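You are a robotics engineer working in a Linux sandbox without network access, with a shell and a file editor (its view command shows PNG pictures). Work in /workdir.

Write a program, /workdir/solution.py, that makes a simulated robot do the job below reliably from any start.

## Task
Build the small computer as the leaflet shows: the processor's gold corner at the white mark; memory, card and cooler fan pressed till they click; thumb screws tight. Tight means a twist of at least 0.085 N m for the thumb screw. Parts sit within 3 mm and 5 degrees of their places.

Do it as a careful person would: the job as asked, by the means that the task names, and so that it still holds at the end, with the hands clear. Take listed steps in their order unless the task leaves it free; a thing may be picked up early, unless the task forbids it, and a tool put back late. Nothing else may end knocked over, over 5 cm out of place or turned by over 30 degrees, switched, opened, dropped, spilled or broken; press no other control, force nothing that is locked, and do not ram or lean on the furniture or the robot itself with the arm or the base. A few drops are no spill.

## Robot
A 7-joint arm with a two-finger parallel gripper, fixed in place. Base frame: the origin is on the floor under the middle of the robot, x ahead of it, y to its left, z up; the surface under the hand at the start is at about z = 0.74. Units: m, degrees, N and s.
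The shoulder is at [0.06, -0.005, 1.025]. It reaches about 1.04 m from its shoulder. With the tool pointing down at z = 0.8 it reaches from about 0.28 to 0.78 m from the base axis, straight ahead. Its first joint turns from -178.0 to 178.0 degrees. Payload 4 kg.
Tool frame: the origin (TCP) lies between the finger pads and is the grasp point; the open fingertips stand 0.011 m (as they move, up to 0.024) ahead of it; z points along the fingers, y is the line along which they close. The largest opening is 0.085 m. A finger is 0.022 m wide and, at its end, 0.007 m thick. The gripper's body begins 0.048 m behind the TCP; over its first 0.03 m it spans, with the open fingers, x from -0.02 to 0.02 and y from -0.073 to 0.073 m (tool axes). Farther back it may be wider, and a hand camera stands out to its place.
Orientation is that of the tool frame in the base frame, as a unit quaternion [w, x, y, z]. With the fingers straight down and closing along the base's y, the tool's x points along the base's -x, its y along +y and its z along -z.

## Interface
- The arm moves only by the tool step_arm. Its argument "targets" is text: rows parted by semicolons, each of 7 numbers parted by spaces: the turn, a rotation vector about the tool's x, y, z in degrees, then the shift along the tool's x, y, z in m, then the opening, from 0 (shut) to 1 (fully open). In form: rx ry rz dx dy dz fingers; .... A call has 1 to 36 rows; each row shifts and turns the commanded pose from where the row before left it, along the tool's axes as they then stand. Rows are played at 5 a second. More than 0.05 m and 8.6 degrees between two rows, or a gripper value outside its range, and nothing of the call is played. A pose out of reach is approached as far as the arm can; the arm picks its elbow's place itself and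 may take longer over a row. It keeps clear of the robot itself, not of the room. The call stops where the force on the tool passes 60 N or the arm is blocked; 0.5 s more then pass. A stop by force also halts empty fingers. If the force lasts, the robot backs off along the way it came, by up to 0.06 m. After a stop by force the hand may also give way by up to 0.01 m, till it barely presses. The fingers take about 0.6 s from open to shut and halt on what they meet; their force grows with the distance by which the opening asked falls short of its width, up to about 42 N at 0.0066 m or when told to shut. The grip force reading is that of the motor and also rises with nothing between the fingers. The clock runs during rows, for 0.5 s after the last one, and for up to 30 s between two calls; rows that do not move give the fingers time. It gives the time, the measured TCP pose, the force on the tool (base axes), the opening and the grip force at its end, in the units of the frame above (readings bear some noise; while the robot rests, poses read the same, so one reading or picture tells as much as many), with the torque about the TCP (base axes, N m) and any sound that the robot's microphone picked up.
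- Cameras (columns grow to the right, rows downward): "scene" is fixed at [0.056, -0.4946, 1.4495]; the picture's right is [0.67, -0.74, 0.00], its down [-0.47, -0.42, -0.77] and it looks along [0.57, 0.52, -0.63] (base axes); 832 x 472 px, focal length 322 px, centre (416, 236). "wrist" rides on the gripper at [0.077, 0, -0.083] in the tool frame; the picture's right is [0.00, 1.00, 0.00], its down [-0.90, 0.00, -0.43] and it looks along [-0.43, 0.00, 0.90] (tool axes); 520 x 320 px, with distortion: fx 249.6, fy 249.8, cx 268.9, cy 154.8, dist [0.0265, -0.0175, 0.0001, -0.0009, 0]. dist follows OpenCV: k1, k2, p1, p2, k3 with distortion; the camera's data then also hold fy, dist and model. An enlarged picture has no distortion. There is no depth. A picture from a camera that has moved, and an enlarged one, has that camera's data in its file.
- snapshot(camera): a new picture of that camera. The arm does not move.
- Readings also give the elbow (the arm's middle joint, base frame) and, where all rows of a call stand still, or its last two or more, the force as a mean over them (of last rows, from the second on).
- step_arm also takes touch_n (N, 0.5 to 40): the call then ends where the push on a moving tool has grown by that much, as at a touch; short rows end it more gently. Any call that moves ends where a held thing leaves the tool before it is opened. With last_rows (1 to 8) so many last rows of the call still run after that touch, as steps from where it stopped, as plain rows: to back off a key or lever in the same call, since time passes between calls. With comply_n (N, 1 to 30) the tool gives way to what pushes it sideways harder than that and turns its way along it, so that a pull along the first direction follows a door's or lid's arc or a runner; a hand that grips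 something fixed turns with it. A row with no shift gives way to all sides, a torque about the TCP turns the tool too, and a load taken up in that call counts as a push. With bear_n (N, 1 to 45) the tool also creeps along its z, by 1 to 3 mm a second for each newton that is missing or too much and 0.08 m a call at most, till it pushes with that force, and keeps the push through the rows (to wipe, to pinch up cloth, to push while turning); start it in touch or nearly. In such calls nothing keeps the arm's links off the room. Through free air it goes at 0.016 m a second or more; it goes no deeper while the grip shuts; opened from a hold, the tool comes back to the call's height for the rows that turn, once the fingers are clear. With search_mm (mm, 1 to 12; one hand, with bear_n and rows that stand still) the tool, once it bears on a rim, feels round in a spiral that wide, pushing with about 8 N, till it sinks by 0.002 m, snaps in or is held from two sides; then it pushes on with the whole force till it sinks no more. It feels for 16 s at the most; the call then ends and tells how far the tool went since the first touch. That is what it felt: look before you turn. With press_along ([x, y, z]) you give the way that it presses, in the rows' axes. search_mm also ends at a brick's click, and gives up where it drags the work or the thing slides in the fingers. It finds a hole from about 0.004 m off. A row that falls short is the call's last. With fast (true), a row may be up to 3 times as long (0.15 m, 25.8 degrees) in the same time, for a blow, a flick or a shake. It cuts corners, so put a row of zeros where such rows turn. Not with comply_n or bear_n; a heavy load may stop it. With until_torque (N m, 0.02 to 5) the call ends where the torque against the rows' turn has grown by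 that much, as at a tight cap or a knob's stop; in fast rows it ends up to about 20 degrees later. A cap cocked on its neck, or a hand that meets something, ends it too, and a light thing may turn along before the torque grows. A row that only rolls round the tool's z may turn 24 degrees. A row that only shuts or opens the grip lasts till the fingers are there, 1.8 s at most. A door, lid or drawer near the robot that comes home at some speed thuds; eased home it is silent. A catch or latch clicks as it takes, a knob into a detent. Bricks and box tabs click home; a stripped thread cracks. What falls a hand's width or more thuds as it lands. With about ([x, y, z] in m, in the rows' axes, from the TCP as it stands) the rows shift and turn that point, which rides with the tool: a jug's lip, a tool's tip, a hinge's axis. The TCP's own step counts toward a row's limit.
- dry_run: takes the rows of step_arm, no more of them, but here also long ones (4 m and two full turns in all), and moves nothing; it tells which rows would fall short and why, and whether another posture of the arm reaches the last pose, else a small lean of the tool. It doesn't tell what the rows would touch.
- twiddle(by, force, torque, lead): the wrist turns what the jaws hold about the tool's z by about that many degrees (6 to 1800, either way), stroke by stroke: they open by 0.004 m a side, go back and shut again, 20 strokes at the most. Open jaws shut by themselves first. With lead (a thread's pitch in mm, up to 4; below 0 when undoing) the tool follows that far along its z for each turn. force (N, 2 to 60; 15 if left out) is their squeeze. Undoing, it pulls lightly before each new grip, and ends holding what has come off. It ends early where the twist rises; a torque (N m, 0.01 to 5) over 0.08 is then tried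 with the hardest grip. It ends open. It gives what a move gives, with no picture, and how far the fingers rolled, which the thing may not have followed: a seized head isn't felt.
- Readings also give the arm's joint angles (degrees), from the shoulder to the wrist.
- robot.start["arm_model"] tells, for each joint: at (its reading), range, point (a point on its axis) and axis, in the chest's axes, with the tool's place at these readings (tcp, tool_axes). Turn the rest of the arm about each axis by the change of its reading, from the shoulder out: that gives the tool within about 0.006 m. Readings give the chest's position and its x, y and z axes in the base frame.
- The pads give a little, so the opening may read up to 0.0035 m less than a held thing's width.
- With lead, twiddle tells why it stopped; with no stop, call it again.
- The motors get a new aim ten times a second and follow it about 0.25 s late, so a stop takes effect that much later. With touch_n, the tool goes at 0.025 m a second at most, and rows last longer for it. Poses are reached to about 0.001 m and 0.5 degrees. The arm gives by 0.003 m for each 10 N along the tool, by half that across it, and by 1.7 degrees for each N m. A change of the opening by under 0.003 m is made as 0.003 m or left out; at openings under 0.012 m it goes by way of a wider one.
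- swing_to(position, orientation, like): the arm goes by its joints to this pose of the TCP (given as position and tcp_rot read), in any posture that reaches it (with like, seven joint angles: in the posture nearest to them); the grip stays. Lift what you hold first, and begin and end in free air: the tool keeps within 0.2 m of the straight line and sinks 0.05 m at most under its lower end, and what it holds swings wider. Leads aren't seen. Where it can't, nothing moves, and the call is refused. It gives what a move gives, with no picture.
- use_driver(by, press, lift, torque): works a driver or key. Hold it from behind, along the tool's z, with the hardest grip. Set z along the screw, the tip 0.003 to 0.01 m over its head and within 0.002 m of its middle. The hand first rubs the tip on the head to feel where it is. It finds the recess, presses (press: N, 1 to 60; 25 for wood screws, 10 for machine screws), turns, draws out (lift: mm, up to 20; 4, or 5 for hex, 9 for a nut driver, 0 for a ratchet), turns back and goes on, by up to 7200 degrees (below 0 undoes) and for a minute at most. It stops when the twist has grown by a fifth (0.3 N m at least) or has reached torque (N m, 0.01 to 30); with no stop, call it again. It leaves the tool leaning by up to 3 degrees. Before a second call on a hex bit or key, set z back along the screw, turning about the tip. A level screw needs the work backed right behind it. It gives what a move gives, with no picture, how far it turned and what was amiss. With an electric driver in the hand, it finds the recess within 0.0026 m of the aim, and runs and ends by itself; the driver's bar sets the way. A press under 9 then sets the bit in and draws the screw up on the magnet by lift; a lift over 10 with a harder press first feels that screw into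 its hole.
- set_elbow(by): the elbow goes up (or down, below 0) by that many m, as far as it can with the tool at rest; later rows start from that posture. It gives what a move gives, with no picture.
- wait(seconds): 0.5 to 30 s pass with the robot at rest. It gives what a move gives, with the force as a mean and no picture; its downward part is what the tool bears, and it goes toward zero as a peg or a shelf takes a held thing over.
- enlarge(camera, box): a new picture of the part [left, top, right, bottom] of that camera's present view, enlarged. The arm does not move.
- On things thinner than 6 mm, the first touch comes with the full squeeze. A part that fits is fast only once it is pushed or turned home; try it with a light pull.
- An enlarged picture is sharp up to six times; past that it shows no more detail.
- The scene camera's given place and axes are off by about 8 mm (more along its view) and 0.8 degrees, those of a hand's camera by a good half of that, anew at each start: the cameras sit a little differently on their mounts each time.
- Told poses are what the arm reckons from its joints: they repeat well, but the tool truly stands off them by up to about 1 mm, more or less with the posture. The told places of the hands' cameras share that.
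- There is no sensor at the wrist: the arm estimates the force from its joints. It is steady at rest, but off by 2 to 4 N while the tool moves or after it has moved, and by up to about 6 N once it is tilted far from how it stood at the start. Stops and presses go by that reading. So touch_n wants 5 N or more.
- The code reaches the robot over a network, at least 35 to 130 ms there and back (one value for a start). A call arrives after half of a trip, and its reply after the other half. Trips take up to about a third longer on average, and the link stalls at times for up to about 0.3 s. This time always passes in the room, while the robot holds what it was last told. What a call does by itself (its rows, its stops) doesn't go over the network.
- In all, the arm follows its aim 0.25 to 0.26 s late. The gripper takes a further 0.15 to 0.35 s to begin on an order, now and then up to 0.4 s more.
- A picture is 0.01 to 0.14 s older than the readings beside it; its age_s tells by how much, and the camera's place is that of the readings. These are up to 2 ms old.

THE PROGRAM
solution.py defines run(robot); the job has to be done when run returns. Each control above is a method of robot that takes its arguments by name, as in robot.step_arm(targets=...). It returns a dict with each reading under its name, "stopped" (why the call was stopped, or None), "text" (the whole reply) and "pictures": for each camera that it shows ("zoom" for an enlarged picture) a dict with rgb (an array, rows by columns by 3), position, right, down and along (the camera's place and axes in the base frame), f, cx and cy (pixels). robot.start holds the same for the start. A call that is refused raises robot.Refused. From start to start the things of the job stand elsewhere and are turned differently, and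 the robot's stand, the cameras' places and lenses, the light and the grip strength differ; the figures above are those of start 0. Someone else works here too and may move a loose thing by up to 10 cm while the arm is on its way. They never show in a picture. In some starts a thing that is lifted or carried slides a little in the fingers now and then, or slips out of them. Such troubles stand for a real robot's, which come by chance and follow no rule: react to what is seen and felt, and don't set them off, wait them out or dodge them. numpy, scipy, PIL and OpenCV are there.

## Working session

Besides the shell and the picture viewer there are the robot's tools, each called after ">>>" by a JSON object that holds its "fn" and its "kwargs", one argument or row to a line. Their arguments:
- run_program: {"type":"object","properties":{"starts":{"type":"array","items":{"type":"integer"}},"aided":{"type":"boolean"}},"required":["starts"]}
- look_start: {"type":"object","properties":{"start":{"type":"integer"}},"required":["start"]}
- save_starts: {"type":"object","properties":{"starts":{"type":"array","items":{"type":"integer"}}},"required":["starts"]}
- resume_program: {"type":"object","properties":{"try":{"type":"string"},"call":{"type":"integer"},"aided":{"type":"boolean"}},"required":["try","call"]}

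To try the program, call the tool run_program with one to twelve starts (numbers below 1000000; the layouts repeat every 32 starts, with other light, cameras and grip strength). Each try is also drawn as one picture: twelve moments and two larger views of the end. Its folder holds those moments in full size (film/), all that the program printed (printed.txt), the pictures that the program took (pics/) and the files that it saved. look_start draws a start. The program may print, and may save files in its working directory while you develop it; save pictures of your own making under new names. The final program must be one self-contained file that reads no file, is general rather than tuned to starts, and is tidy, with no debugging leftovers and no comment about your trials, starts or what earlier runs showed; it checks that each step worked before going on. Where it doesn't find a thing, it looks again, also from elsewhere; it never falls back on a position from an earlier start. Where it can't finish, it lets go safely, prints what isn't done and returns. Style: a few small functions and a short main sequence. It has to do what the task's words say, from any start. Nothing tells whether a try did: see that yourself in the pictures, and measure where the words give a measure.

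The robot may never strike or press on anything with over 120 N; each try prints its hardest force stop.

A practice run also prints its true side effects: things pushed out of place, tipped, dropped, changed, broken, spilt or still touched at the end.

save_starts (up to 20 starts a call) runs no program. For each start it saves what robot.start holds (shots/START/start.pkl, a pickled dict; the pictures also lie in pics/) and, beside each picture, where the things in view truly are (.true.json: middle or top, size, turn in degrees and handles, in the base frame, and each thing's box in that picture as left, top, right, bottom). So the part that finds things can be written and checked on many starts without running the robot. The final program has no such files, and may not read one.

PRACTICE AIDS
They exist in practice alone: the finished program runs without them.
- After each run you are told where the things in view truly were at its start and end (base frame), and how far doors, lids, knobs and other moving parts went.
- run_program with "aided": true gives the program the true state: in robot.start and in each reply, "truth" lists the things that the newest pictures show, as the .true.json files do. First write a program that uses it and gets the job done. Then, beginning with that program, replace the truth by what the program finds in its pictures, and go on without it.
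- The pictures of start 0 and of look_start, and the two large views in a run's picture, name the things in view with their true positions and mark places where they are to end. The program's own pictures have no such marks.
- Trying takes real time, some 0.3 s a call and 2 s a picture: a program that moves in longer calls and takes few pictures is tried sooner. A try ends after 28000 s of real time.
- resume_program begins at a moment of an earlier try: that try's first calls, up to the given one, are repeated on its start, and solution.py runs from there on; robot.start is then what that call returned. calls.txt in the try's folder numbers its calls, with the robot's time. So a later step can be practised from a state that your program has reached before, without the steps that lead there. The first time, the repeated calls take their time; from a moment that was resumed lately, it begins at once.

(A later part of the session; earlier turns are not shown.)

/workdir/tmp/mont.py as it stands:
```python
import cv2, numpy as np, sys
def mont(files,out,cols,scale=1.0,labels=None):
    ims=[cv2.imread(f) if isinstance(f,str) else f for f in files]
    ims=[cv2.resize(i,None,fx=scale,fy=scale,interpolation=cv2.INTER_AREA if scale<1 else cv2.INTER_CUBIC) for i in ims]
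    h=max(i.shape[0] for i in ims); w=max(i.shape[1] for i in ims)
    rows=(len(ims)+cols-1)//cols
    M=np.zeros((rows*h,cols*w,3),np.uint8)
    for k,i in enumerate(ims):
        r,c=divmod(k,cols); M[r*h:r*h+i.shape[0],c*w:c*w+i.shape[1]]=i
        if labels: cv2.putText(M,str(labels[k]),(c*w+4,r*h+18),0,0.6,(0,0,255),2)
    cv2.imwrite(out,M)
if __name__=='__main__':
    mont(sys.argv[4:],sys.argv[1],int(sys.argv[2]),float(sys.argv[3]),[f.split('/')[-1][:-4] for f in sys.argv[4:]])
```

View /workdir/tmp/m.png

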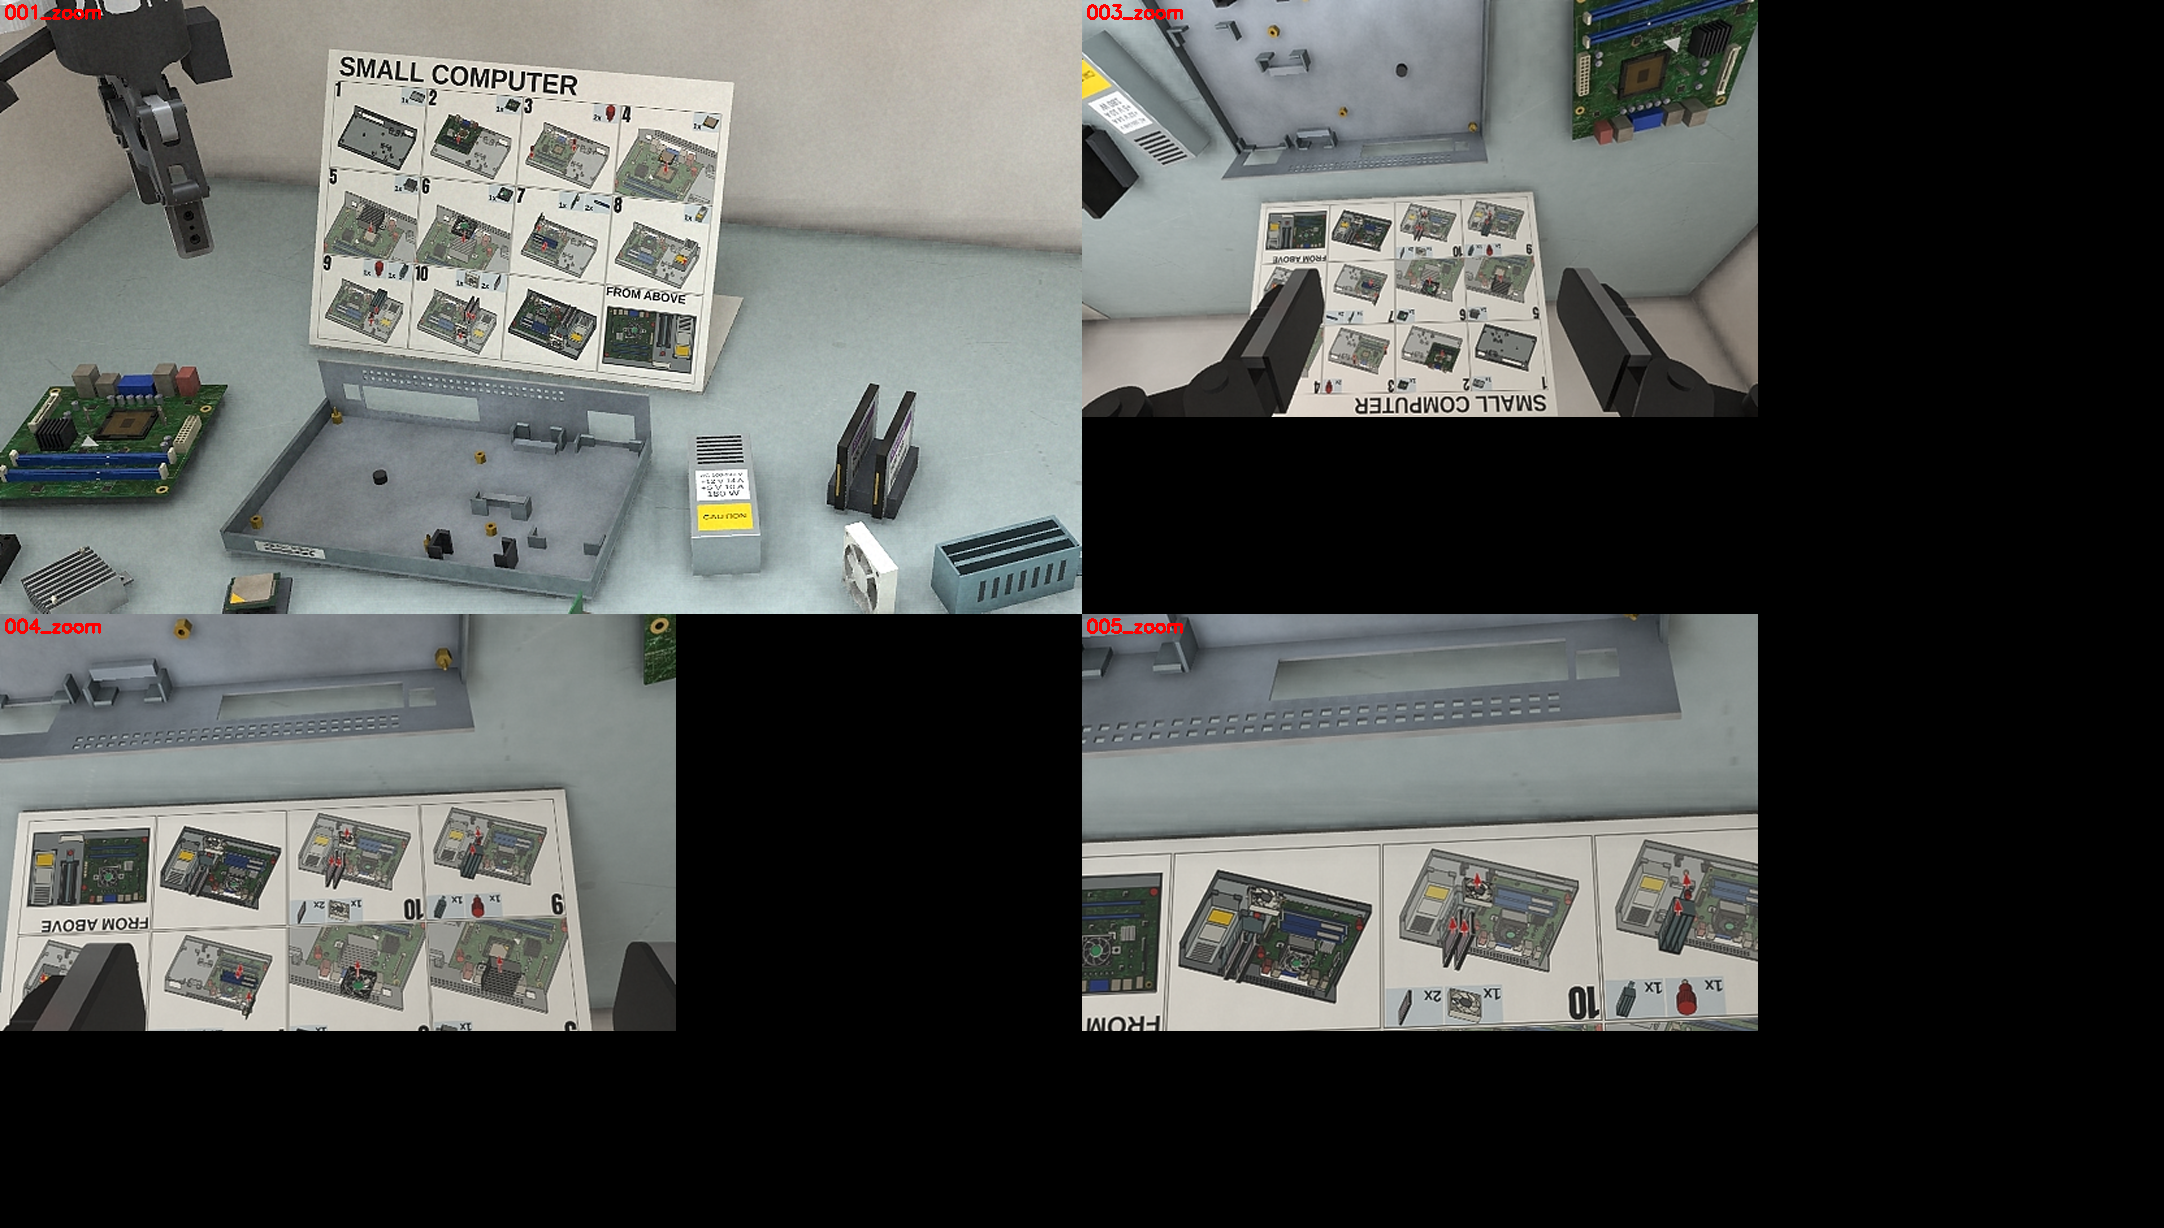

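View /workdir/runs/003_start8/film.png

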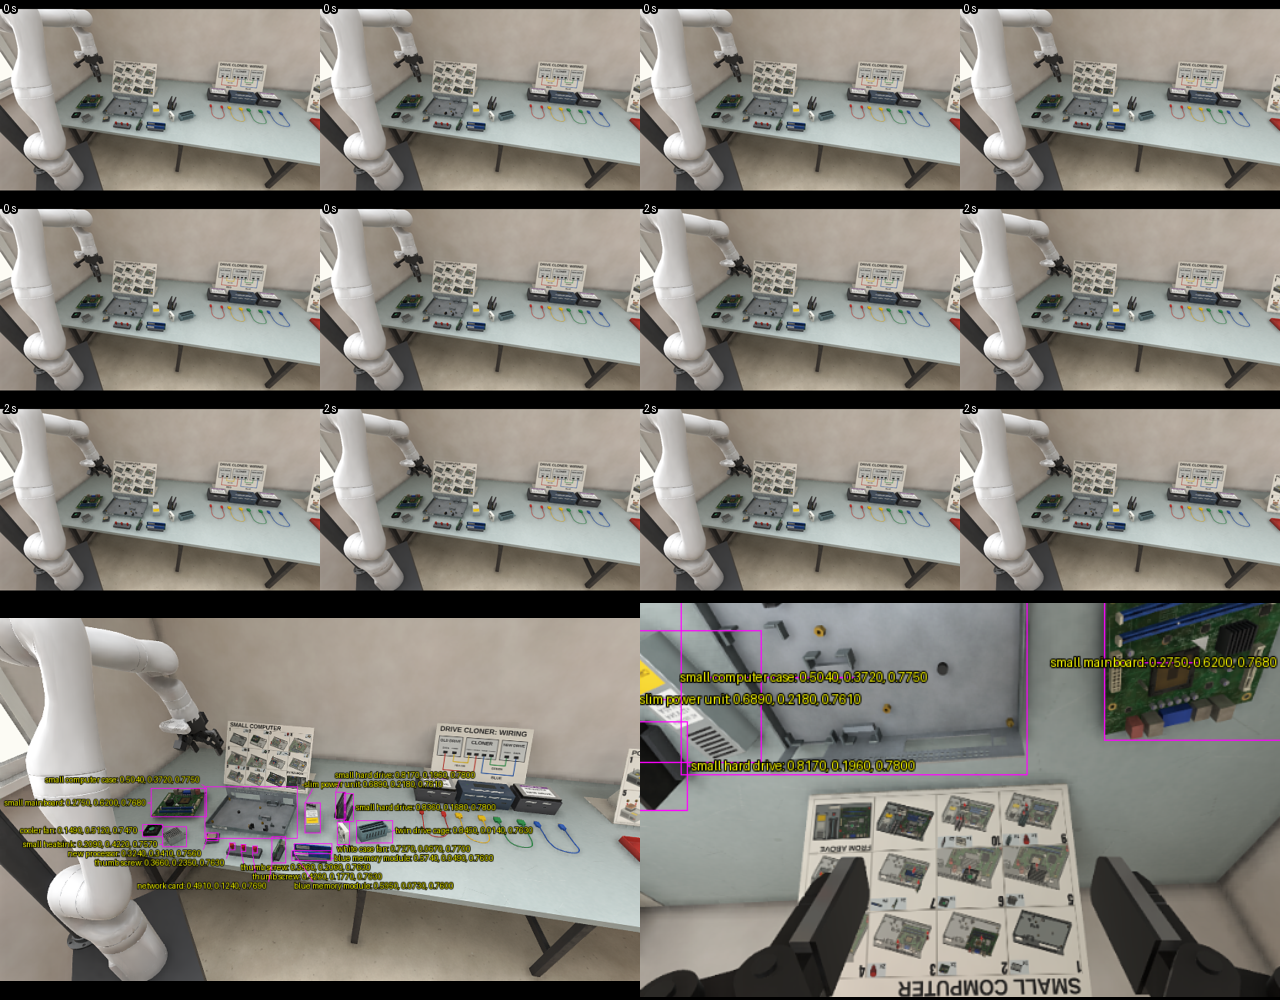

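```bash
cd /workdir && mkdir -p dev && cat > dev/xl.py <<'E'
import numpy as np, os, sys, time, pickle, cv2
from scipy.spatial.transform import Rotation as Rot
def pose(r):
    q=r['tcp_rot']; return np.array(r['position']), Rot.from_quat([q[1],q[2],q[3],q[0]]).as_matrix()
def Rz(a): return Rot.from_euler('z',a,degrees=True).as_matrix()
def down(yaw,pitch=0):
    return Rz(yaw)@np.diag([-1.,1,-1])@Rot.from_euler('y',pitch,degrees=True).as_matrix()
def move(robot,r,p,R,g=1,**kw):
    p0,R0=pose(r); rv=Rot.from_matrix(R0.T@R).as_rotvec()
    n=int(max(1,np.ceil(np.linalg.norm(p-p0)/0.045),np.ceil(np.degrees(np.linalg.norm(rv))/8)))
    rows=[]
    for i in range(n):
        Ri=R0@Rot.from_rotvec(rv*i/n).as_matrix()
        rows.append(' '.join('%.6f'%v for v in [*np.degrees(rv/n),*(Ri.T@(p-p0)/n),g]))
    rows+=['0 0 0 0 0 0 %f'%g]*2
    return robot.step_arm(targets=';'.join(rows),**kw)
E
cat > solution.py <<'E'
import sys; sys.path.insert(0,'/workdir/dev')
from xl import *
def run(robot):
    r=robot.start
    p=np.array([0.47,0.48,1.06]); R=down(40,-35)
    r=move(robot,r,p,R); print(r['text'])
    r=robot.snapshot(camera='wrist')
    for y in (40,100,160):
      for x in (140,230,320):
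        z=robot.enlarge(camera='wrist',box=[x,y,x+104,y+64])
E
```

```text
(no output)
```

>>> {"fn": "run_program", "kwargs": {
  "starts": [8]
}}

```text
start 8: the program ran to its end; ended at 4 s after 11 calls; force stops 0; side effects: none; picture: runs/004_start8/film.png
truly, at the start (base frame, m): small mainboard middle [0.275, 0.62, 0.768], turned -33.0 degrees; new processor middle [0.324, 0.341, 0.756], turned -24.0 degrees; small heatsink middle [0.209, 0.422, 0.757], turned 13.0 degrees; slim power unit middle [0.689, 0.218, 0.761], turned -31.0 degrees; twin drive cage middle [0.845, 0.014, 0.763], turned 75.0 degrees; small hard drive middle [0.817, 0.196, 0.78], turned -55.0 degrees; small hard drive middle [0.836, 0.168, 0.78], turned -55.0 degrees; white case fan middle [0.727, 0.067, 0.77], turned 79.0 degrees; thumb screw middle [0.366, 0.235, 0.763], turned -44.0 degrees; thumb screw middle [0.396, 0.206, 0.763], turned -44.0 degrees; thumb screw middle [0.426, 0.177, 0.763], turned -44.0 degrees; cooler fan middle [0.149, 0.512, 0.747], turned -30.0 degrees; blue memory module middle [0.574, 0.049, 0.76], turned -41.0 degrees; blue memory module middle [0.595, 0.073, 0.76], turned -41.0 degrees; network card middle [0.491, 0.124, 0.769], turned -49.0 degrees; processor rest middle [0.324, 0.341, 0.747], turned -24.0 degrees
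truly, at the end (base frame, m): small mainboard middle [0.275, 0.62, 0.768], turned -33.0 degrees; new processor middle [0.324, 0.341, 0.756], turned -24.0 degrees; small heatsink middle [0.209, 0.422, 0.757], turned 13.0 degrees; slim power unit middle [0.689, 0.218, 0.761], turned -31.0 degrees; twin drive cage middle [0.845, 0.014, 0.763], turned 75.0 degrees; small hard drive middle [0.817, 0.196, 0.78], turned -55.0 degrees; small hard drive middle [0.836, 0.168, 0.78], turned -55.0 degrees; white case fan middle [0.727, 0.067, 0.77], turned 79.0 degrees; thumb screw middle [0.366, 0.235, 0.763], turned -44.0 degrees; thumb screw middle [0.396, 0.206, 0.763], turned -44.0 degrees; thumb screw middle [0.426, 0.177, 0.763], turned -44.0 degrees; cooler fan middle [0.149, 0.512, 0.747], turned -30.0 degrees; blue memory module middle [0.574, 0.049, 0.76], turned -41.0 degrees; blue memory module middle [0.595, 0.073, 0.76], turned -41.0 degrees; network card middle [0.491, 0.124, 0.769], turned -49.0 degrees; small computer case middle [0.504, 0.372, 0.775], turned -45.0 degrees
time: 2.4
position: [0.4696, 0.4801, 1.0597]
tcp_rot: [0.282, -0.327, 0.896, 0.102]
wrist_force: [-1.2, -2.7, -0.5]
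mean force: [-0.65, -2.24, 0.09]
moment: [0.17, -0.23, 0.08]
gripper_width: 0.0851
grasp_force: 0.1
joint angles: [48.5, 22.6, -6.6, 86.2, 17.0, 38.4, 156.0]
elbow: [0.1709, 0.117, 1.414]
joints allow a turn about the tool's z of: [360.0, -50.0]
chest position: [0.0001, 0.0001, 1.0249]
chest axes: [[1.0, 0.0, 0.0], [0.0, 1.0, 0.0], [0.0, 0.0, 1.0]]
```

```bash
cd /workdir && python3 -c "
import sys,glob; sys.path.insert(0,'tmp')
from mont import *
fs=sorted(glob.glob('runs/004_start8/pics/*zoom.png'))[::-1]
mont([cv2.imread(f)[::-1,::-1].copy() for f in fs],'tmp/m.png',3,1.25)
"
```

```text
(no output)
```

View /workdir/tmp/m.png

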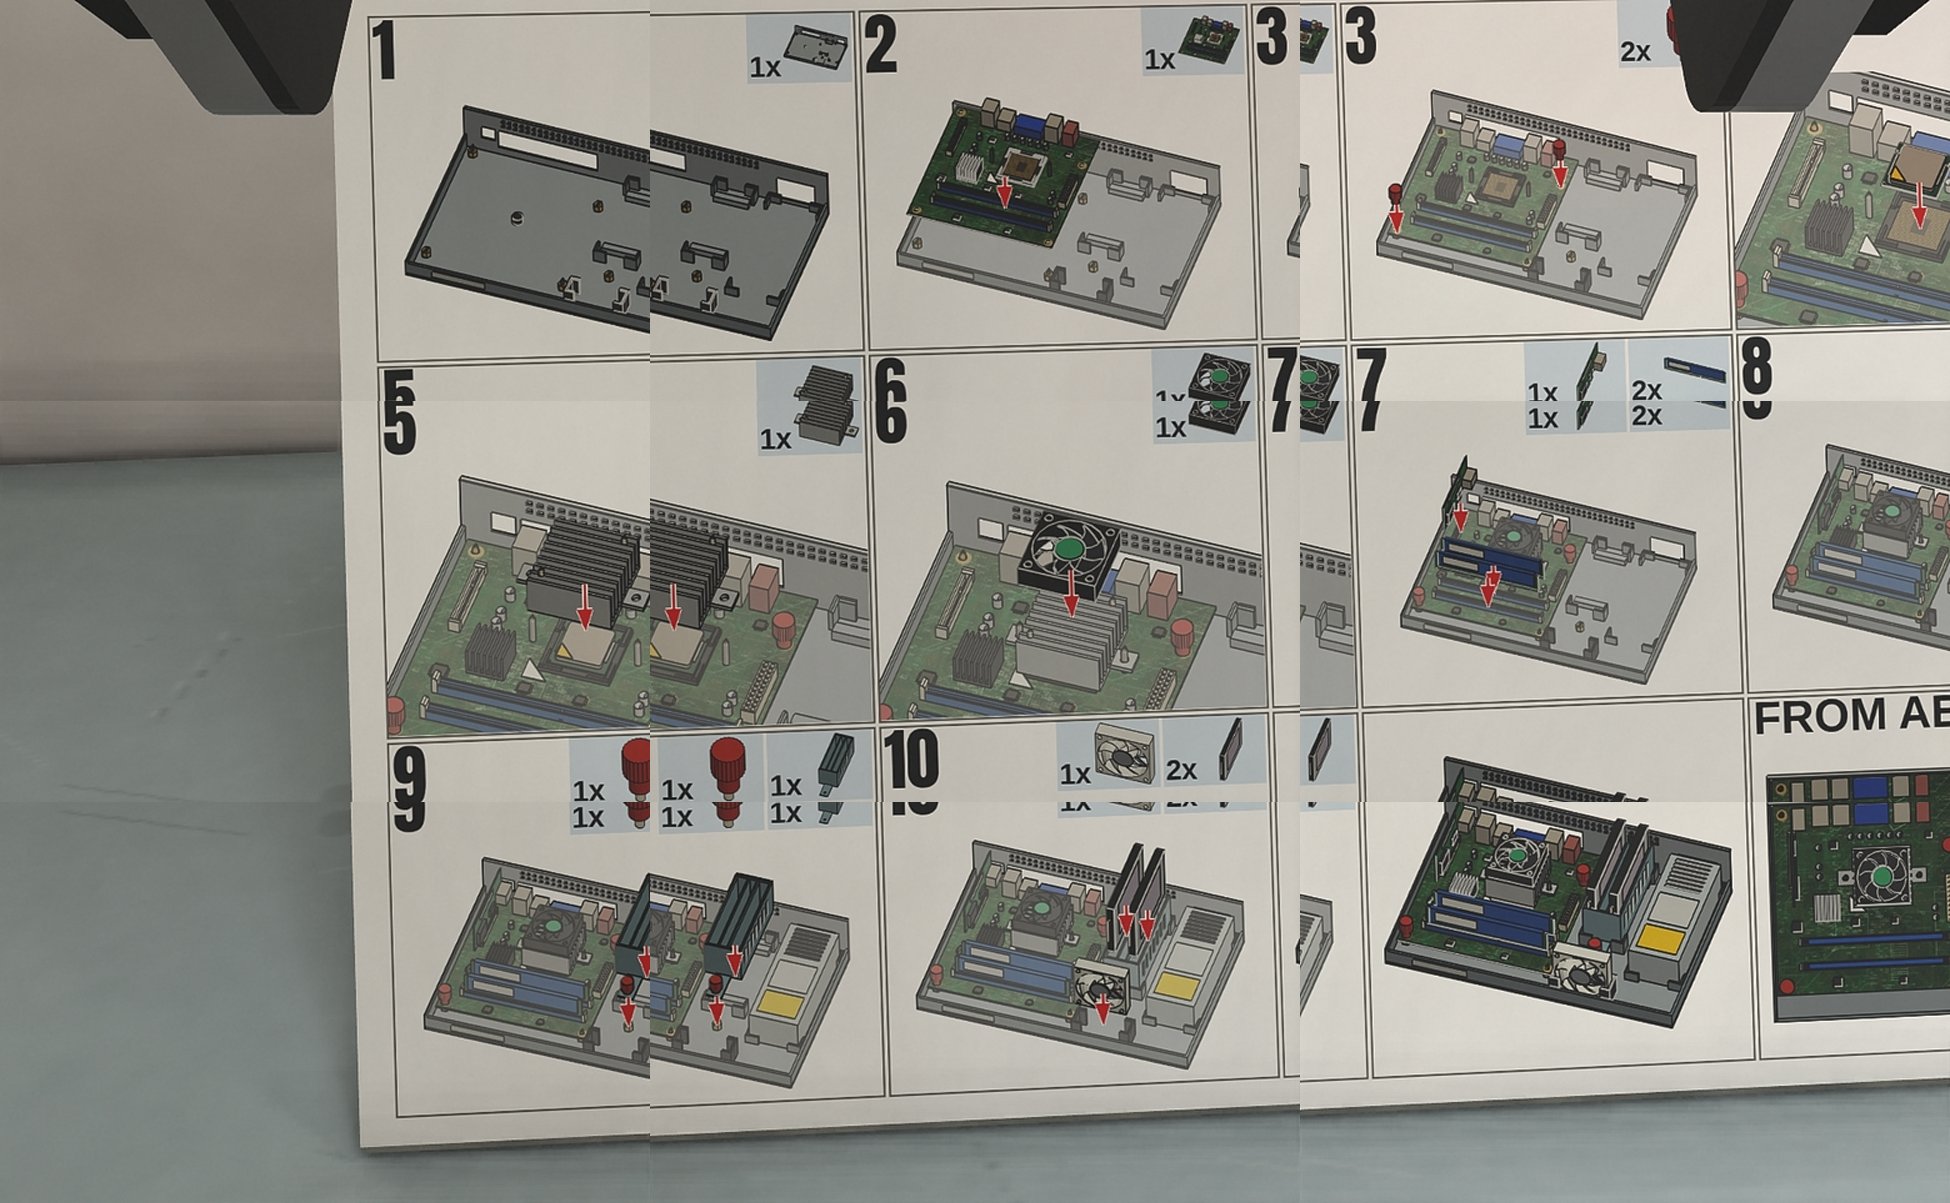

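```bash
cd /workdir && cat >> dev/xl.py <<'E'
CAM_T=np.array([0.077,0,-0.083])
def proj(pic,P):
    d=np.atleast_2d(P)-pic['position']
    z=d@pic['along']
    return np.c_[pic['cx']+pic['f']*(d@pic['right'])/z, pic['cy']+pic['f']*(d@pic['down'])/z]
def ray(pic,u,v):
    return pic['along']+(u-pic['cx'])/pic['f']*pic['right']+(v-pic['cy'])/pic['f']*pic['down']
E
cat > solution.py <<'E'
import sys; sys.path.insert(0,'/workdir/dev')
from xl import *
def run(robot):
    r=robot.start
    p=np.array([0.52,0.47,1.0]); R=down(40,-35)
    r=move(robot,r,p,R); print(r['text'])
    r=robot.snapshot(camera='wrist')
    tiles=[]
    for y in range(20,230,50):
      row=[]
      for x in range(20,460,87):
        z=robot.enlarge(camera='wrist',box=[x,y,x+87,y+54])
E
```

```text
(no output)
```

>>> {"fn": "run_program", "kwargs": {
  "starts": [8],
  "aided": true
}}

```text
start 8: the program crashed; ended at 3 s after 8 calls; force stops 0; side effects: none; picture: runs/005_start8/film.png
truly, at the start (base frame, m): small mainboard middle [0.275, 0.62, 0.768], turned -33.0 degrees; new processor middle [0.324, 0.341, 0.756], turned -24.0 degrees; small heatsink middle [0.209, 0.422, 0.757], turned 13.0 degrees; slim power unit middle [0.689, 0.218, 0.761], turned -31.0 degrees; twin drive cage middle [0.845, 0.014, 0.763], turned 75.0 degrees; small hard drive middle [0.817, 0.196, 0.78], turned -55.0 degrees; small hard drive middle [0.836, 0.168, 0.78], turned -55.0 degrees; white case fan middle [0.727, 0.067, 0.77], turned 79.0 degrees; thumb screw middle [0.366, 0.235, 0.763], turned -44.0 degrees; thumb screw middle [0.396, 0.206, 0.763], turned -44.0 degrees; thumb screw middle [0.426, 0.177, 0.763], turned -44.0 degrees; cooler fan middle [0.149, 0.512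, 0.747], turned -30.0 degrees; blue memory module middle [0.574, 0.049, 0.76], turned -41.0 degrees; blue memory module middle [0.595, 0.073, 0.76], turned -41.0 degrees; network card middle [0.491, 0.124, 0.769], turned -49.0 degrees; processor rest middle [0.324, 0.341, 0.747], turned -24.0 degrees
truly, at the end (base frame, m): small mainboard middle [0.275, 0.62, 0.768], turned -33.0 degrees; new processor middle [0.324, 0.341, 0.756], turned -24.0 degrees; small heatsink middle [0.209, 0.422, 0.757], turned 13.0 degrees; slim power unit middle [0.689, 0.218, 0.761], turned -31.0 degrees; twin drive cage middle [0.845, 0.014, 0.763], turned 75.0 degrees; small hard drive middle [0.817, 0.196, 0.78], turned -55.0 degrees; small hard drive middle [0.836, 0.168, 0.78], turned -55.0 degrees; white case fan middle [0.727, 0.067, 0.77], turned 79.0 degrees; thumb screw middle [0.366, 0.235, 0.763], turned -44.0 degrees; thumb screw middle [0.396, 0.206, 0.763], turned -44.0 degrees; thumb screw middle [0.426, 0.177, 0.763], turned -44.0 degrees; cooler fan middle [0.149, 0.512, 0.747], turned -30.0 degrees; blue memory module middle [0.574, 0.049, 0.76], turned -41.0 degrees; blue memory module middle [0.595, 0.073, 0.76], turned -41.0 degrees; network card middle [0.491, 0.124, 0.769], turned -49.0 degrees; small computer case middle [0.504, 0.372, 0.775], turned -45.0 degrees
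time: 2.4
position: [0.5195, 0.4703, 0.9999]
tcp_rot: [0.284, -0.326, 0.896, 0.104]
wrist_force: [-0.8, -2.8, -0.6]
mean force: [-0.41, -2.03, -0.32]
moment: [0.22, -0.2, 0.1]
gripper_width: 0.0851
grasp_force: 0.1
joint angles: [44.2, 28.6, -5.2, 88.3, 14.7, 29.0, 161.3]
elbow: [0.2079, 0.136, 1.394]
joints allow a turn about the tool's z of: [360.0, -50.0]
chest position: [0.0001, 0.0001, 1.0249]
chest axes: [[1.0, 0.0, 0.0], [0.0, 1.0, 0.0], [0.0, 0.0, 1.0]]
Traceback (most recent call last):
  File "solution.py", line 12, in run
    z=robot.enlarge(camera='wrist',box=[x,y,x+87,y+54])
Refused: 542 is not a number from 0 to 520
```

```bash
cd /workdir && python3 -c "
import json,numpy as np,collections
sz=collections.defaultdict(set)
for i in range(20):
    t=json.load(open(f'shots/{i}/pics/000_scene.true.json'))['things']+json.load(open(f'shots/{i}/pics/000_wrist.true.json'))['things']
    seen=set(); out=[]
    for x in t:
        sz[x['name']].add((tuple(x['size']),x['tilt'],tuple(x['foot_top_z'])))
        k=(x['name'],tuple(x['centre']))
        if k in seen: continue
        seen.add(k)
        c=x['centre']; r=np.hypot(c[0]-.06,c[1]); az=np.degrees(np.arctan2(c[1],c[0]-.06))
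        if r>0.69 or r<0.3 or 'case' in x['name'].split()[-1]: out.append('%s r%.2f az%.0f rel%.0f'%(x['name'].split()[-1],r,az,(x['yaw']-az+180)%360-180))
    print(i,'; '.join(out))
for k,v in sz.items(): print(k,v)
"
```

```text
0 cage r0.70 az-18 rel142; screw r0.27 az15 rel-77; screw r0.28 az7 rel-69; screw r0.30 az-1 rel-61
1 fan r0.80 az16 rel-156
2 unit r0.80 az18 rel-143; drive r0.70 az17 rel-93; drive r0.70 az14 rel-90
3 drive r0.76 az13 rel-25; drive r0.79 az12 rel-24; case r0.53 az45 rel-90
4 unit r0.71 az23 rel-68; cage r0.75 az17 rel-81; drive r0.77 az8 rel-85; drive r0.77 az6 rel-83
5 drive r0.70 az8 rel-54; drive r0.72 az6 rel-52
6 cage r0.81 az14 rel45
7 drive r0.80 az19 rel-72; drive r0.82 az16 rel-69
8 cage r0.79 az1 rel74; drive r0.78 az15 rel-70; drive r0.79 az12 rel-67
9 cage r0.70 az29 rel-46; drive r0.69 az18 rel-61; drive r0.71 az16 rel-59; fan r0.75 az11 rel-103; fan r0.70 az91 rel-122
10 mainboard r0.77 az73 rel-109; cage r0.80 az28 rel91; fan r0.71 az13 rel-165; fan r0.70 az91 rel61
11 mainboard r0.72 az36 rel-121; drive r0.69 az-20 rel-56; drive r0.71 az-22 rel-54; stand r0.70 az-21 rel35
12 mainboard r0.73 az72 rel-119; fan r0.80 az19 rel148
13 drive r0.70 az-32 rel-34; fan r0.83 az-28 rel-44; screw r0.27 az3 rel-108; screw r0.26 az-6 rel-99; screw r0.26 az-15 rel-90
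14 cage r0.73 az7 rel146
15 
16 mainboard r0.69 az74 rel-114; unit r0.70 az24 rel-65; drive r0.81 az18 rel-74; drive r0.82 az16 rel-72; fan r0.77 az6 rel-119
17 mainboard r0.71 az72 rel-122; unit r0.69 az-1 rel152; drive r0.70 az14 rel-62; drive r0.72 az12 rel-60
18 drive r0.72 az12 rel-36
19 cage r0.84 az19 rel137; fan r0.84 az6 rel-55
small mainboard {((0.17, 0.17, 0.028), 0, (0.754, 0.782))}
new processor {((0.038, 0.038, 0.004), 0, (0.754, 0.758))}
small heatsink {((0.082, 0.054, 0.034), 0, (0.74, 0.774))}
slim power unit {((0.056, 0.14, 0.042), 0, (0.74, 0.782))}
twin drive cage {((0.042, 0.141, 0.046), 0, (0.74, 0.786))}
small hard drive {((0.01, 0.1, 0.07), 0, (0.745, 0.815))}
white case fan {((0.06, 0.015, 0.06), 0, (0.74, 0.8))}
thumb screw {((0.014, 0.014, 0.03), 0, (0.748, 0.778))}
cooler fan {((0.05, 0.05, 0.015), 0, (0.74, 0.755))}
blue memory module {((0.133, 0.005, 0.031), 0, (0.745, 0.776))}
network card {((0.014, 0.088, 0.048), 2, (0.744, 0.793))}
memory stand {((0.11, 0.06, 0.013), 0, (0.74, 0.753))}
card stand {((0.06, 0.028, 0.012), 0, (0.74, 0.752))}
small computer case {((0.316, 0.198, 0.07), 0, (0.74, 0.81))}
screw stand {((0.12, 0.036, 0.016), 0, (0.74, 0.756))}
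processor rest {((0.05, 0.05, 0.014), 0, (0.74, 0.754))}
drive stand {((0.08, 0.062, 0.023), 0, (0.74, 0.763))}
```

```bash
cd /workdir && cat > dev/xl.py <<'E'
import numpy as np, os, sys, time, pickle, cv2
from scipy.spatial.transform import Rotation as Rot
SH=np.array([0.06,0,1.025])
def pose(r):
    q=r['tcp_rot']; return np.array(r['position']), Rot.from_quat([q[1],q[2],q[3],q[0]]).as_matrix()
def Rz(a): return Rot.from_euler('z',a,degrees=True).as_matrix()
def Ry(a): return Rot.from_euler('y',a,degrees=True).as_matrix()
def Rx(a): return Rot.from_euler('x',a,degrees=True).as_matrix()
def tool(h,pitch=0):
    # h: heading of the camera side; pitch>0 swings the fingers toward the camera side
    return Rz(h)@np.diag([1.,-1,-1])@Ry(pitch)
def wrap(a): return (a+180)%360-180
def az(p): return np.degrees(np.arctan2(p[1],p[0]-.06))
def quat(R):
    q=Rot.from_matrix(R).as_quat(); return [float(q[3]),*map(float,q[:3])]
CAM_T=np.array([0.077,0,-0.083]); CAM_A=np.array([-0.432,0,0.902])
def split(R):
    # R = tilt * tool(h)
    z=R[:,2]; ax=np.cross([0,0,-1.],z); s=np.linalg.norm(ax)
    t=ax/s*np.arctan2(s,-z[2]) if s>1e-9 else np.zeros(3)
    R0=Rot.from_rotvec(-t).as_matrix()@R
    return t,np.degrees(np.arctan2(R0[1,0],R0[0,0]))
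class Arm:
    def __init__(s,robot):
        s.robot=robot; s.r=robot.start; s.g=1.0
    def home(s,p):
        a=az(p)
        s.r=s.robot.swing_to(position=[float(v) for v in p],orientation=quat(tool(a)),like=[float(a),20,0,80,0,80,0])
    def move(s,p,R,settle=2,**kw):
        p0,R0=pose(s.r); t0,h0=split(R0); t1,h1=split(R)
        h0=az(p0)+wrap(h0-az(p0)); h1=az(p)+wrap(h1-az(p))
        n=int(max(1,np.ceil(np.linalg.norm(p-p0)/0.04),np.ceil((abs(h1-h0)+np.degrees(np.linalg.norm(t1-t0)))/8)))
        rows=[]; pp,RR=p0,R0
        for i in range(1,n+1):
            u=i/n; pi=p0+(p-p0)*u; Ri=Rot.from_rotvec(t0+(t1-t0)*u).as_matrix()@tool(h0+(h1-h0)*u)
            rows.append(' '.join('%.6f'%v for v in [*Rot.from_matrix(RR.T@Ri).as_rotvec(degrees=True),*(RR.T@(pi-pp)),s.g]))
            pp,RR=pi,Ri
        rows+=['0 0 0 0 0 0 %f'%s.g]*settle
        for i in range(0,len(rows),36):
            s.r=s.robot.step_arm(targets=';'.join(rows[i:i+36]),**kw)
            if s.r['stopped']: print('stopped',s.r['stopped']); break
        return s.r
    def aim(s,P,h,pitch,dist,up=0.0):
        R=tool(h,pitch); c=P-R@(Ry(-up)@CAM_A)*dist
        return s.move(c-R@CAM_T,R)
def proj(pic,P):
    d=np.atleast_2d(P)-pic['position']
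    z=d@pic['along']
    return np.c_[pic['cx']+pic['f']*(d@pic['right'])/z, pic['cy']+pic['f']*(d@pic['down'])/z]
def ray(pic,u,v):
    return pic['along']+(u-pic['cx'])/pic['f']*pic['right']+(v-pic['cy'])/pic['f']*pic['down']
def corners(t):
    s=np.array(t['size'])/2
    return np.array([t['centre']+Rz(t['yaw'])@(s*[a,b,c]) for a in(-1,1) for b in(-1,1) for c in(-1,1)])
def wristcam(r):
    p,R=pose(r)
    return dict(position=p+R@CAM_T,right=R@[0,1,0],down=R@[-0.902,0,-0.432],along=R@CAM_A,f=249.6,cx=268.9,cy=154.8)
def mosaic(robot,box,nx,ny):
    l,t,rr,b=box; l=max(l,0);t=max(t,0);rr=min(rr,520);b=min(b,320)
    w=max((rr-l)/nx,(b-t)/ny*1.625,87); h=w/1.625; tiles=[]
    nx=int(np.ceil((rr-l)/w-0.01)); ny=int(np.ceil((b-t)/h-0.01))
    l=(l+rr)/2-nx*w/2; t=(t+b)/2-ny*h/2
    for j in range(ny):
        for i in range(nx):
            x0,y0=l+i*w-2,t+j*h-2
            x0=min(max(x0,0),520-w-4); y0=min(max(y0,0),320-h-4)
            bx=[int(max(0,x0)),int(max(0,y0)),int(min(520,x0+w+4)),int(min(320,y0+h+4))]
            tiles.append(robot.enlarge(camera='wrist',box=bx)['pictures']['zoom'])
    if len(tiles)==1: return dict(tiles[0])
    f=np.mean([k['f'] for k in tiles])
    x0=min(-k['cx']/k['f'] for k in tiles); x1=max((k['rgb'].shape[1]-k['cx'])/k['f'] for k in tiles)
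    y0=min(-k['cy']/k['f'] for k in tiles); y1=max((k['rgb'].shape[0]-k['cy'])/k['f'] for k in tiles)
    W,H=int((x1-x0)*f),int((y1-y0)*f); out=np.zeros((H,W,3),np.uint8); cx,cy=-x0*f,-y0*f
    for k in tiles:
        a=f/k['f']; M=np.array([[a,0,cx-a*k['cx']+.5*a-.5],[0,a,cy-a*k['cy']+.5*a-.5]])
        im=cv2.warpAffine(k['rgb'],M,(W,H),flags=cv2.INTER_CUBIC,borderMode=cv2.BORDER_REPLICATE); m=cv2.warpAffine(np.ones(k['rgb'].shape[:2],np.uint8),M,(W,H),flags=cv2.INTER_NEAREST)>0
        out[m]=im[m]
    d=dict(tiles[-1]); d.update(rgb=out,f=f,cx=cx,cy=cy); return d
E
cat > solution.py <<'E'
import sys,json; sys.path.insert(0,'/workdir/dev')
from xl import *
def run(robot):
    A=Arm(robot)
    A.home(np.array([0.42,0.2,1.0])); print(A.r['text'])
    T={}
    for t in robot.start['truth']: T.setdefault(t['name'],t)
    r=robot.snapshot(camera='wrist'); 
    for t in r['truth']: T.setdefault(t['name'],t)
    print(T)
    out=[]
    for name,d,nx,ny in [('small mainboard',.25,3,4),('cooler fan',.19,1,1),('small heatsink',.2,2,2),('new processor',.19,1,1),('thumb screw',.19,1,1),('network card',.21,2,2),('blue memory module',.22,2,2),('slim power unit',.23,2,2),('white case fan',.22,1,2),('small hard drive',.24,2,2),('twin drive cage',.22,2,3)]:
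        t=T[name]; P=np.array(t['centre']); a=az(P)
        hs=sorted([wrap(t['yaw']+k*90+20-a) for k in range(4)])
        views=[(float(np.clip(h,-160,160))+a,-10) for h in hs]
        views.insert(2,(a+min([wrap(t['yaw']+k*90-a) for k in range(4)],key=abs),25.6))
        p,R=pose(A.r); A.move(p+[0,0,0.04],R)
        for h,pitch in views:
            R=tool(h,pitch); w=P-R@CAM_A*d-R@CAM_T-R[:,2]*.31
            if np.linalg.norm(w-SH)>0.725: pitch=5
            A.aim(P,h,pitch,d,up=-3)
            uv=proj(wristcam(A.r),corners(t)); m=18
            v=mosaic(robot,[*(uv.min(0)-m),*(uv.max(0)+m)],nx,ny)
            v.update(name=name,thing=t,tcp=pose(A.r),joints=A.r['joint angles']); out.append(v)
            print(name,round(h),pitch,A.r['joint angles'],v['rgb'].shape,round(v['f']))
    pickle.dump(out,open('views.pkl','wb'))
E
```

```text
(no output)
```

>>> {"fn": "run_program", "kwargs": {
  "starts": [15],
  "aided": true
}}

```text
start 15: the program ran to its end; ended at 283 s after 260 calls; force stops 0; side effects: none; picture: runs/006_start15/film.png
truly, at the start (base frame, m): small mainboard middle [0.177, 0.602, 0.768], turned -33.0 degrees; new processor middle [0.177, 0.384, 0.756], turned -19.0 degrees; small heatsink middle [0.033, 0.502, 0.757], turned 60.0 degrees; slim power unit middle [0.549, 0.271, 0.761], turned 132.0 degrees; twin drive cage middle [0.61, 0.207, 0.763], turned 150.0 degrees; small hard drive middle [0.685, 0.156, 0.78], turned -25.0 degrees; small hard drive middle [0.715, 0.142, 0.78], turned -25.0 degrees; white case fan middle [0.618, 0.066, 0.77], turned -108.0 degrees; thumb screw middle [0.205, 0.294, 0.763], turned -44.0 degrees; thumb screw middle [0.235, 0.265, 0.763], turned -44.0 degrees; thumb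 screw middle [0.265, 0.236, 0.763], turned -44.0 degrees; cooler fan middle [-0.016, 0.635, 0.747], turned -70.0 degrees; blue memory module middle [0.498, 0.104, 0.76], turned -52.0 degrees; blue memory module middle [0.523, 0.123, 0.76], turned -52.0 degrees; network card middle [0.344, 0.197, 0.769], turned -14.0 degrees; memory stand middle [0.511, 0.114, 0.746], turned -52.0 degrees
truly, at the end (base frame, m): small mainboard middle [0.177, 0.602, 0.768], turned -33.0 degrees; new processor middle [0.177, 0.384, 0.756], turned -19.0 degrees; small heatsink middle [0.033, 0.502, 0.757], turned 60.0 degrees; slim power unit middle [0.549, 0.271, 0.761], turned 132.0 degrees; twin drive cage middle [0.61, 0.207, 0.763], turned 150.0 degrees; small hard drive middle [0.685, 0.156, 0.78], turned -25.0 degrees; small hard drive middle [0.715, 0.142, 0.78], turned -25.0 degrees; white case fan middle [0.618, 0.066, 0.77], turned -108.0 degrees; thumb screw middle [0.205, 0.294, 0.763], turned -44.0 degrees; thumb screw middle [0.235, 0.265, 0.763], turned -44.0 degrees; thumb screw middle [0.265, 0.236, 0.763], turned -44.0 degrees; cooler fan middle [-0.016, 0.635, 0.747], turned -70.0 degrees; blue memory module middle [0.498, 0.104, 0.76], turned -52.0 degrees; blue memory module middle [0.523, 0.123, 0.76], turned -52.0 degrees; network card middle [0.344, 0.197, 0.769], turned -14.0 degrees; memory stand middle [0.511, 0.114, 0.746], turned -52.0 degrees
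 (620, 1007, 3) 1362
network card 76 25.6 [-45.0, 70.6, -105.3, 138.0, 74.8, 61.3, -21.1] (626, 522, 3) 998
network card 96 -10 [-1.9, 59.5, -87.5, 110.3, 60.0, 87.7, -8.2] (626, 524, 3) 986
network card 186 -10 [-8.3, 69.7, -107.5, 129.4, 72.4, 94.5, 62.0] (620, 1006, 3) 1362
blue memory module -122 -10 [-31.6, 36.9, -54.7, 109.4, 33.5, 44.1, -160.6] (621, 1010, 3) 1285
blue memory module -32 -10 [-27.7, 58.6, -71.9, 86.3, 46.5, 78.5, -79.2] (628, 520, 3) 865
blue memory module 38 25.6 [-52.9, 59.9, -90.8, 128.7, 82.9, 51.7, -42.6] (321, 1007, 3) 1234
blue memory module 58 -10 [-15.5, 62.1, -77.1, 86.1, 59.7, 90.5, -6.9] (621, 1011, 3) 1285
blue memory module 148 -10 [-23.9, 66.5, -94.1, 109.3, 75.5, 90.4, 62.5] (628, 521, 3) 861
slim power unit -118 -10 [-2.9, 41.6, -44.2, 91.2, 29.6, 50.9, -166.8] (629, 521, 3) 774
slim power unit -28 -10 [0.1, 61.1, -59.2, 60.0, 39.6, 84.1, -75.9] (625, 1014, 3) 1004
slim power unit 42 25.6 [-21.1, 49.3, -71.9, 113.0, 76.4, 41.9, -47.7] (629, 520, 3) 760
slim power unit 62 -10 [12.9, 65.9, -65.4, 52.6, 56.6, 97.0, 2.8] (629, 520, 3) 774
slim power unit 152 -10 [1.7, 63.3, -80.3, 84.5, 71.8, 87.2, 68.8] (625, 1015, 3) 998
white case fan -88 -10 [-23.8, 50.7, -46.0, 73.6, 26.4, 67.3, -107.5] (623, 524, 3) 1156
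white case fan 2 -10 [-11.9, 63.9, -57.7, 50.2, 45.3, 93.7, -26.8] (624, 522, 3) 1079
white case fan -18 25.6 [-11.6, 35.2, -41.9, 109.3, 67.2, 41.9, -91.0] (321, 520, 3) 1070
white case fan 92 -10 [-12.0, 59.1, -63.6, 70.4, 58.5, 86.2, 44.0] (623, 520, 3) 1148
white case fan 167 -10 [-28.0, 60.7, -80.1, 90.9, 70.1, 78.0, 107.1] (624, 520, 3) 1086
small hard drive -95 -10 [-7.3, 52.8, -33.3, 55.9, 17.3, 73.6, -112.8] (626, 522, 3) 951
small hard drive -5 5 [-1.9, 55.5, -45.2, 54.0, 39.4, 78.2, -39.1] (619, 1009, 3) 1396
small hard drive -25 25.6 [7.7, 41.2, -32.3, 85.2, 53.5, 55.1, -86.5] (321, 1008, 3) 1407
small hard drive 85 -10 [11.2, 66.4, -50.7, 30.7, 52.9, 99.2, 51.3] (626, 523, 3) 951
small hard drive 174 -10 [-11.8, 58.4, -70.1, 71.8, 62.4, 78.8, 120.5] (620, 1006, 3) 1339
twin drive cage -100 -10 [2.2, 43.3, -19.7, 77.7, 5.2, 56.4, -118.9] (926, 1012, 3) 1102
twin drive cage -10 -10 [6.0, 60.7, -34.5, 45.1, 23.6, 88.2, -39.3] (926, 1013, 3) 1133
twin drive cage 60 25.6 [-28.7, 50.7, -61.0, 98.5, 42.3, 37.2, 16.1] (928, 526, 3) 1069
twin drive cage 80 -10 [10.0, 60.7, -48.0, 53.3, 46.3, 88.5, 32.1] (926, 1012, 3) 1102
twin drive cage 170 -10 [-7.7, 56.6, -68.1, 84.4, 63.4, 73.0, 102.4] (925, 1013, 3) 1133
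```

```bash
cd /workdir && head -c 1200 runs/006_start15/printed.txt | head -14; python3 -c "
import sys,pickle; sys.path.insert(0,'tmp')
from mont import *
V=pickle.load(open('runs/006_start15/views.pkl','rb'))
for i,v in enumerate(V):
    cv2.imwrite(f'tmp/v{i:02d}.png',v['rgb'][...,::-1])
    if i<5: print(i,v['name'],v['rgb'].shape,v['joints'])
"
```

```text
time: 7.7
position: [0.4199, 0.2, 1.0004]
tcp_rot: [-0.001, 0.968, 0.251, 0.0]
wrist_force: [1.4, -0.7, -0.7]
moment: [0.0, 0.09, 0.15]
gripper_width: 0.0853
grasp_force: 0.1
joint angles: [21.6, 17.1, -9.6, 95.2, 2.9, 67.9, -2.7]
elbow: [0.1761, 0.0399, 1.427]
chest position: [-0.0, -0.0, 1.0246]
chest axes: [[1.0, 0.0, 0.0], [0.0, 1.0, 0.0], [0.0, 0.0, 1.0]]
{'small mainboard': {'name': 'small mainboard', 'centre': [0.177, 0.602, 0.768], 'size': [0.17, 0.17, 0.028], 'yaw': -33.0, 'tilt': 0, 'foot_top_z': [0.754, 0.782]}, 'new processor': {'name': 'new processor', 'centre': [0.177, 0.384, 0.756], 'size': [0.038, 0.038, 0.004], 'yaw': -19.0, 'tilt': 0, 'foot_top_z': [0.754, 0.758]}, 'small heatsink': {'name': 'small heatsink', 'centre': [0.033, 0.502, 0.757], 'size': [0.082, 0.054, 0.034], 'yaw': 60.0, 'tilt': 0, 'foot_top_z': [0.74, 0.774]}, 'slim power unit': {'name': 'slim power unit', 'centre': [0.549, 0.271, 0.761], 'size': [0.056, 0.14, 0.042], 'yaw': 132.0, 'tilt': 0, 'foot_top_z': [0.74, 0.782]}, 'twin drive cage': {'name': 'twin drive cage', 'centre': [0.61, 0.207, 0.763], 'size': [0.042, 0.141, 0.046], 'yaw': 150.0, 'tilt': 0, 'foot_top_z': [0.74, 0.786]}, 'small hard dri0 small mainboard (1212, 1501, 3) [66.6, 49.2, -7.0, 57.2, -5.0, 75.0, -83.0]
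1 small mainboard (1216, 1513, 3) [68.9, 46.6, -22.0, 63.2, 17.9, 68.2, -13.2]
2 small mainboard (1215, 1494, 3) [83.7, 29.8, -5.1, 100.1, 30.1, 31.0, -53.6]
3 small mainboard (1211, 1503, 3) [74.7, 54.3, -34.9, 54.1, 37.3, 83.3, 62.4]
4 small mainboard (1215, 1496, 3) [54.1, 47.6, -55.0, 81.6, 48.8, 65.5, 122.7]
```

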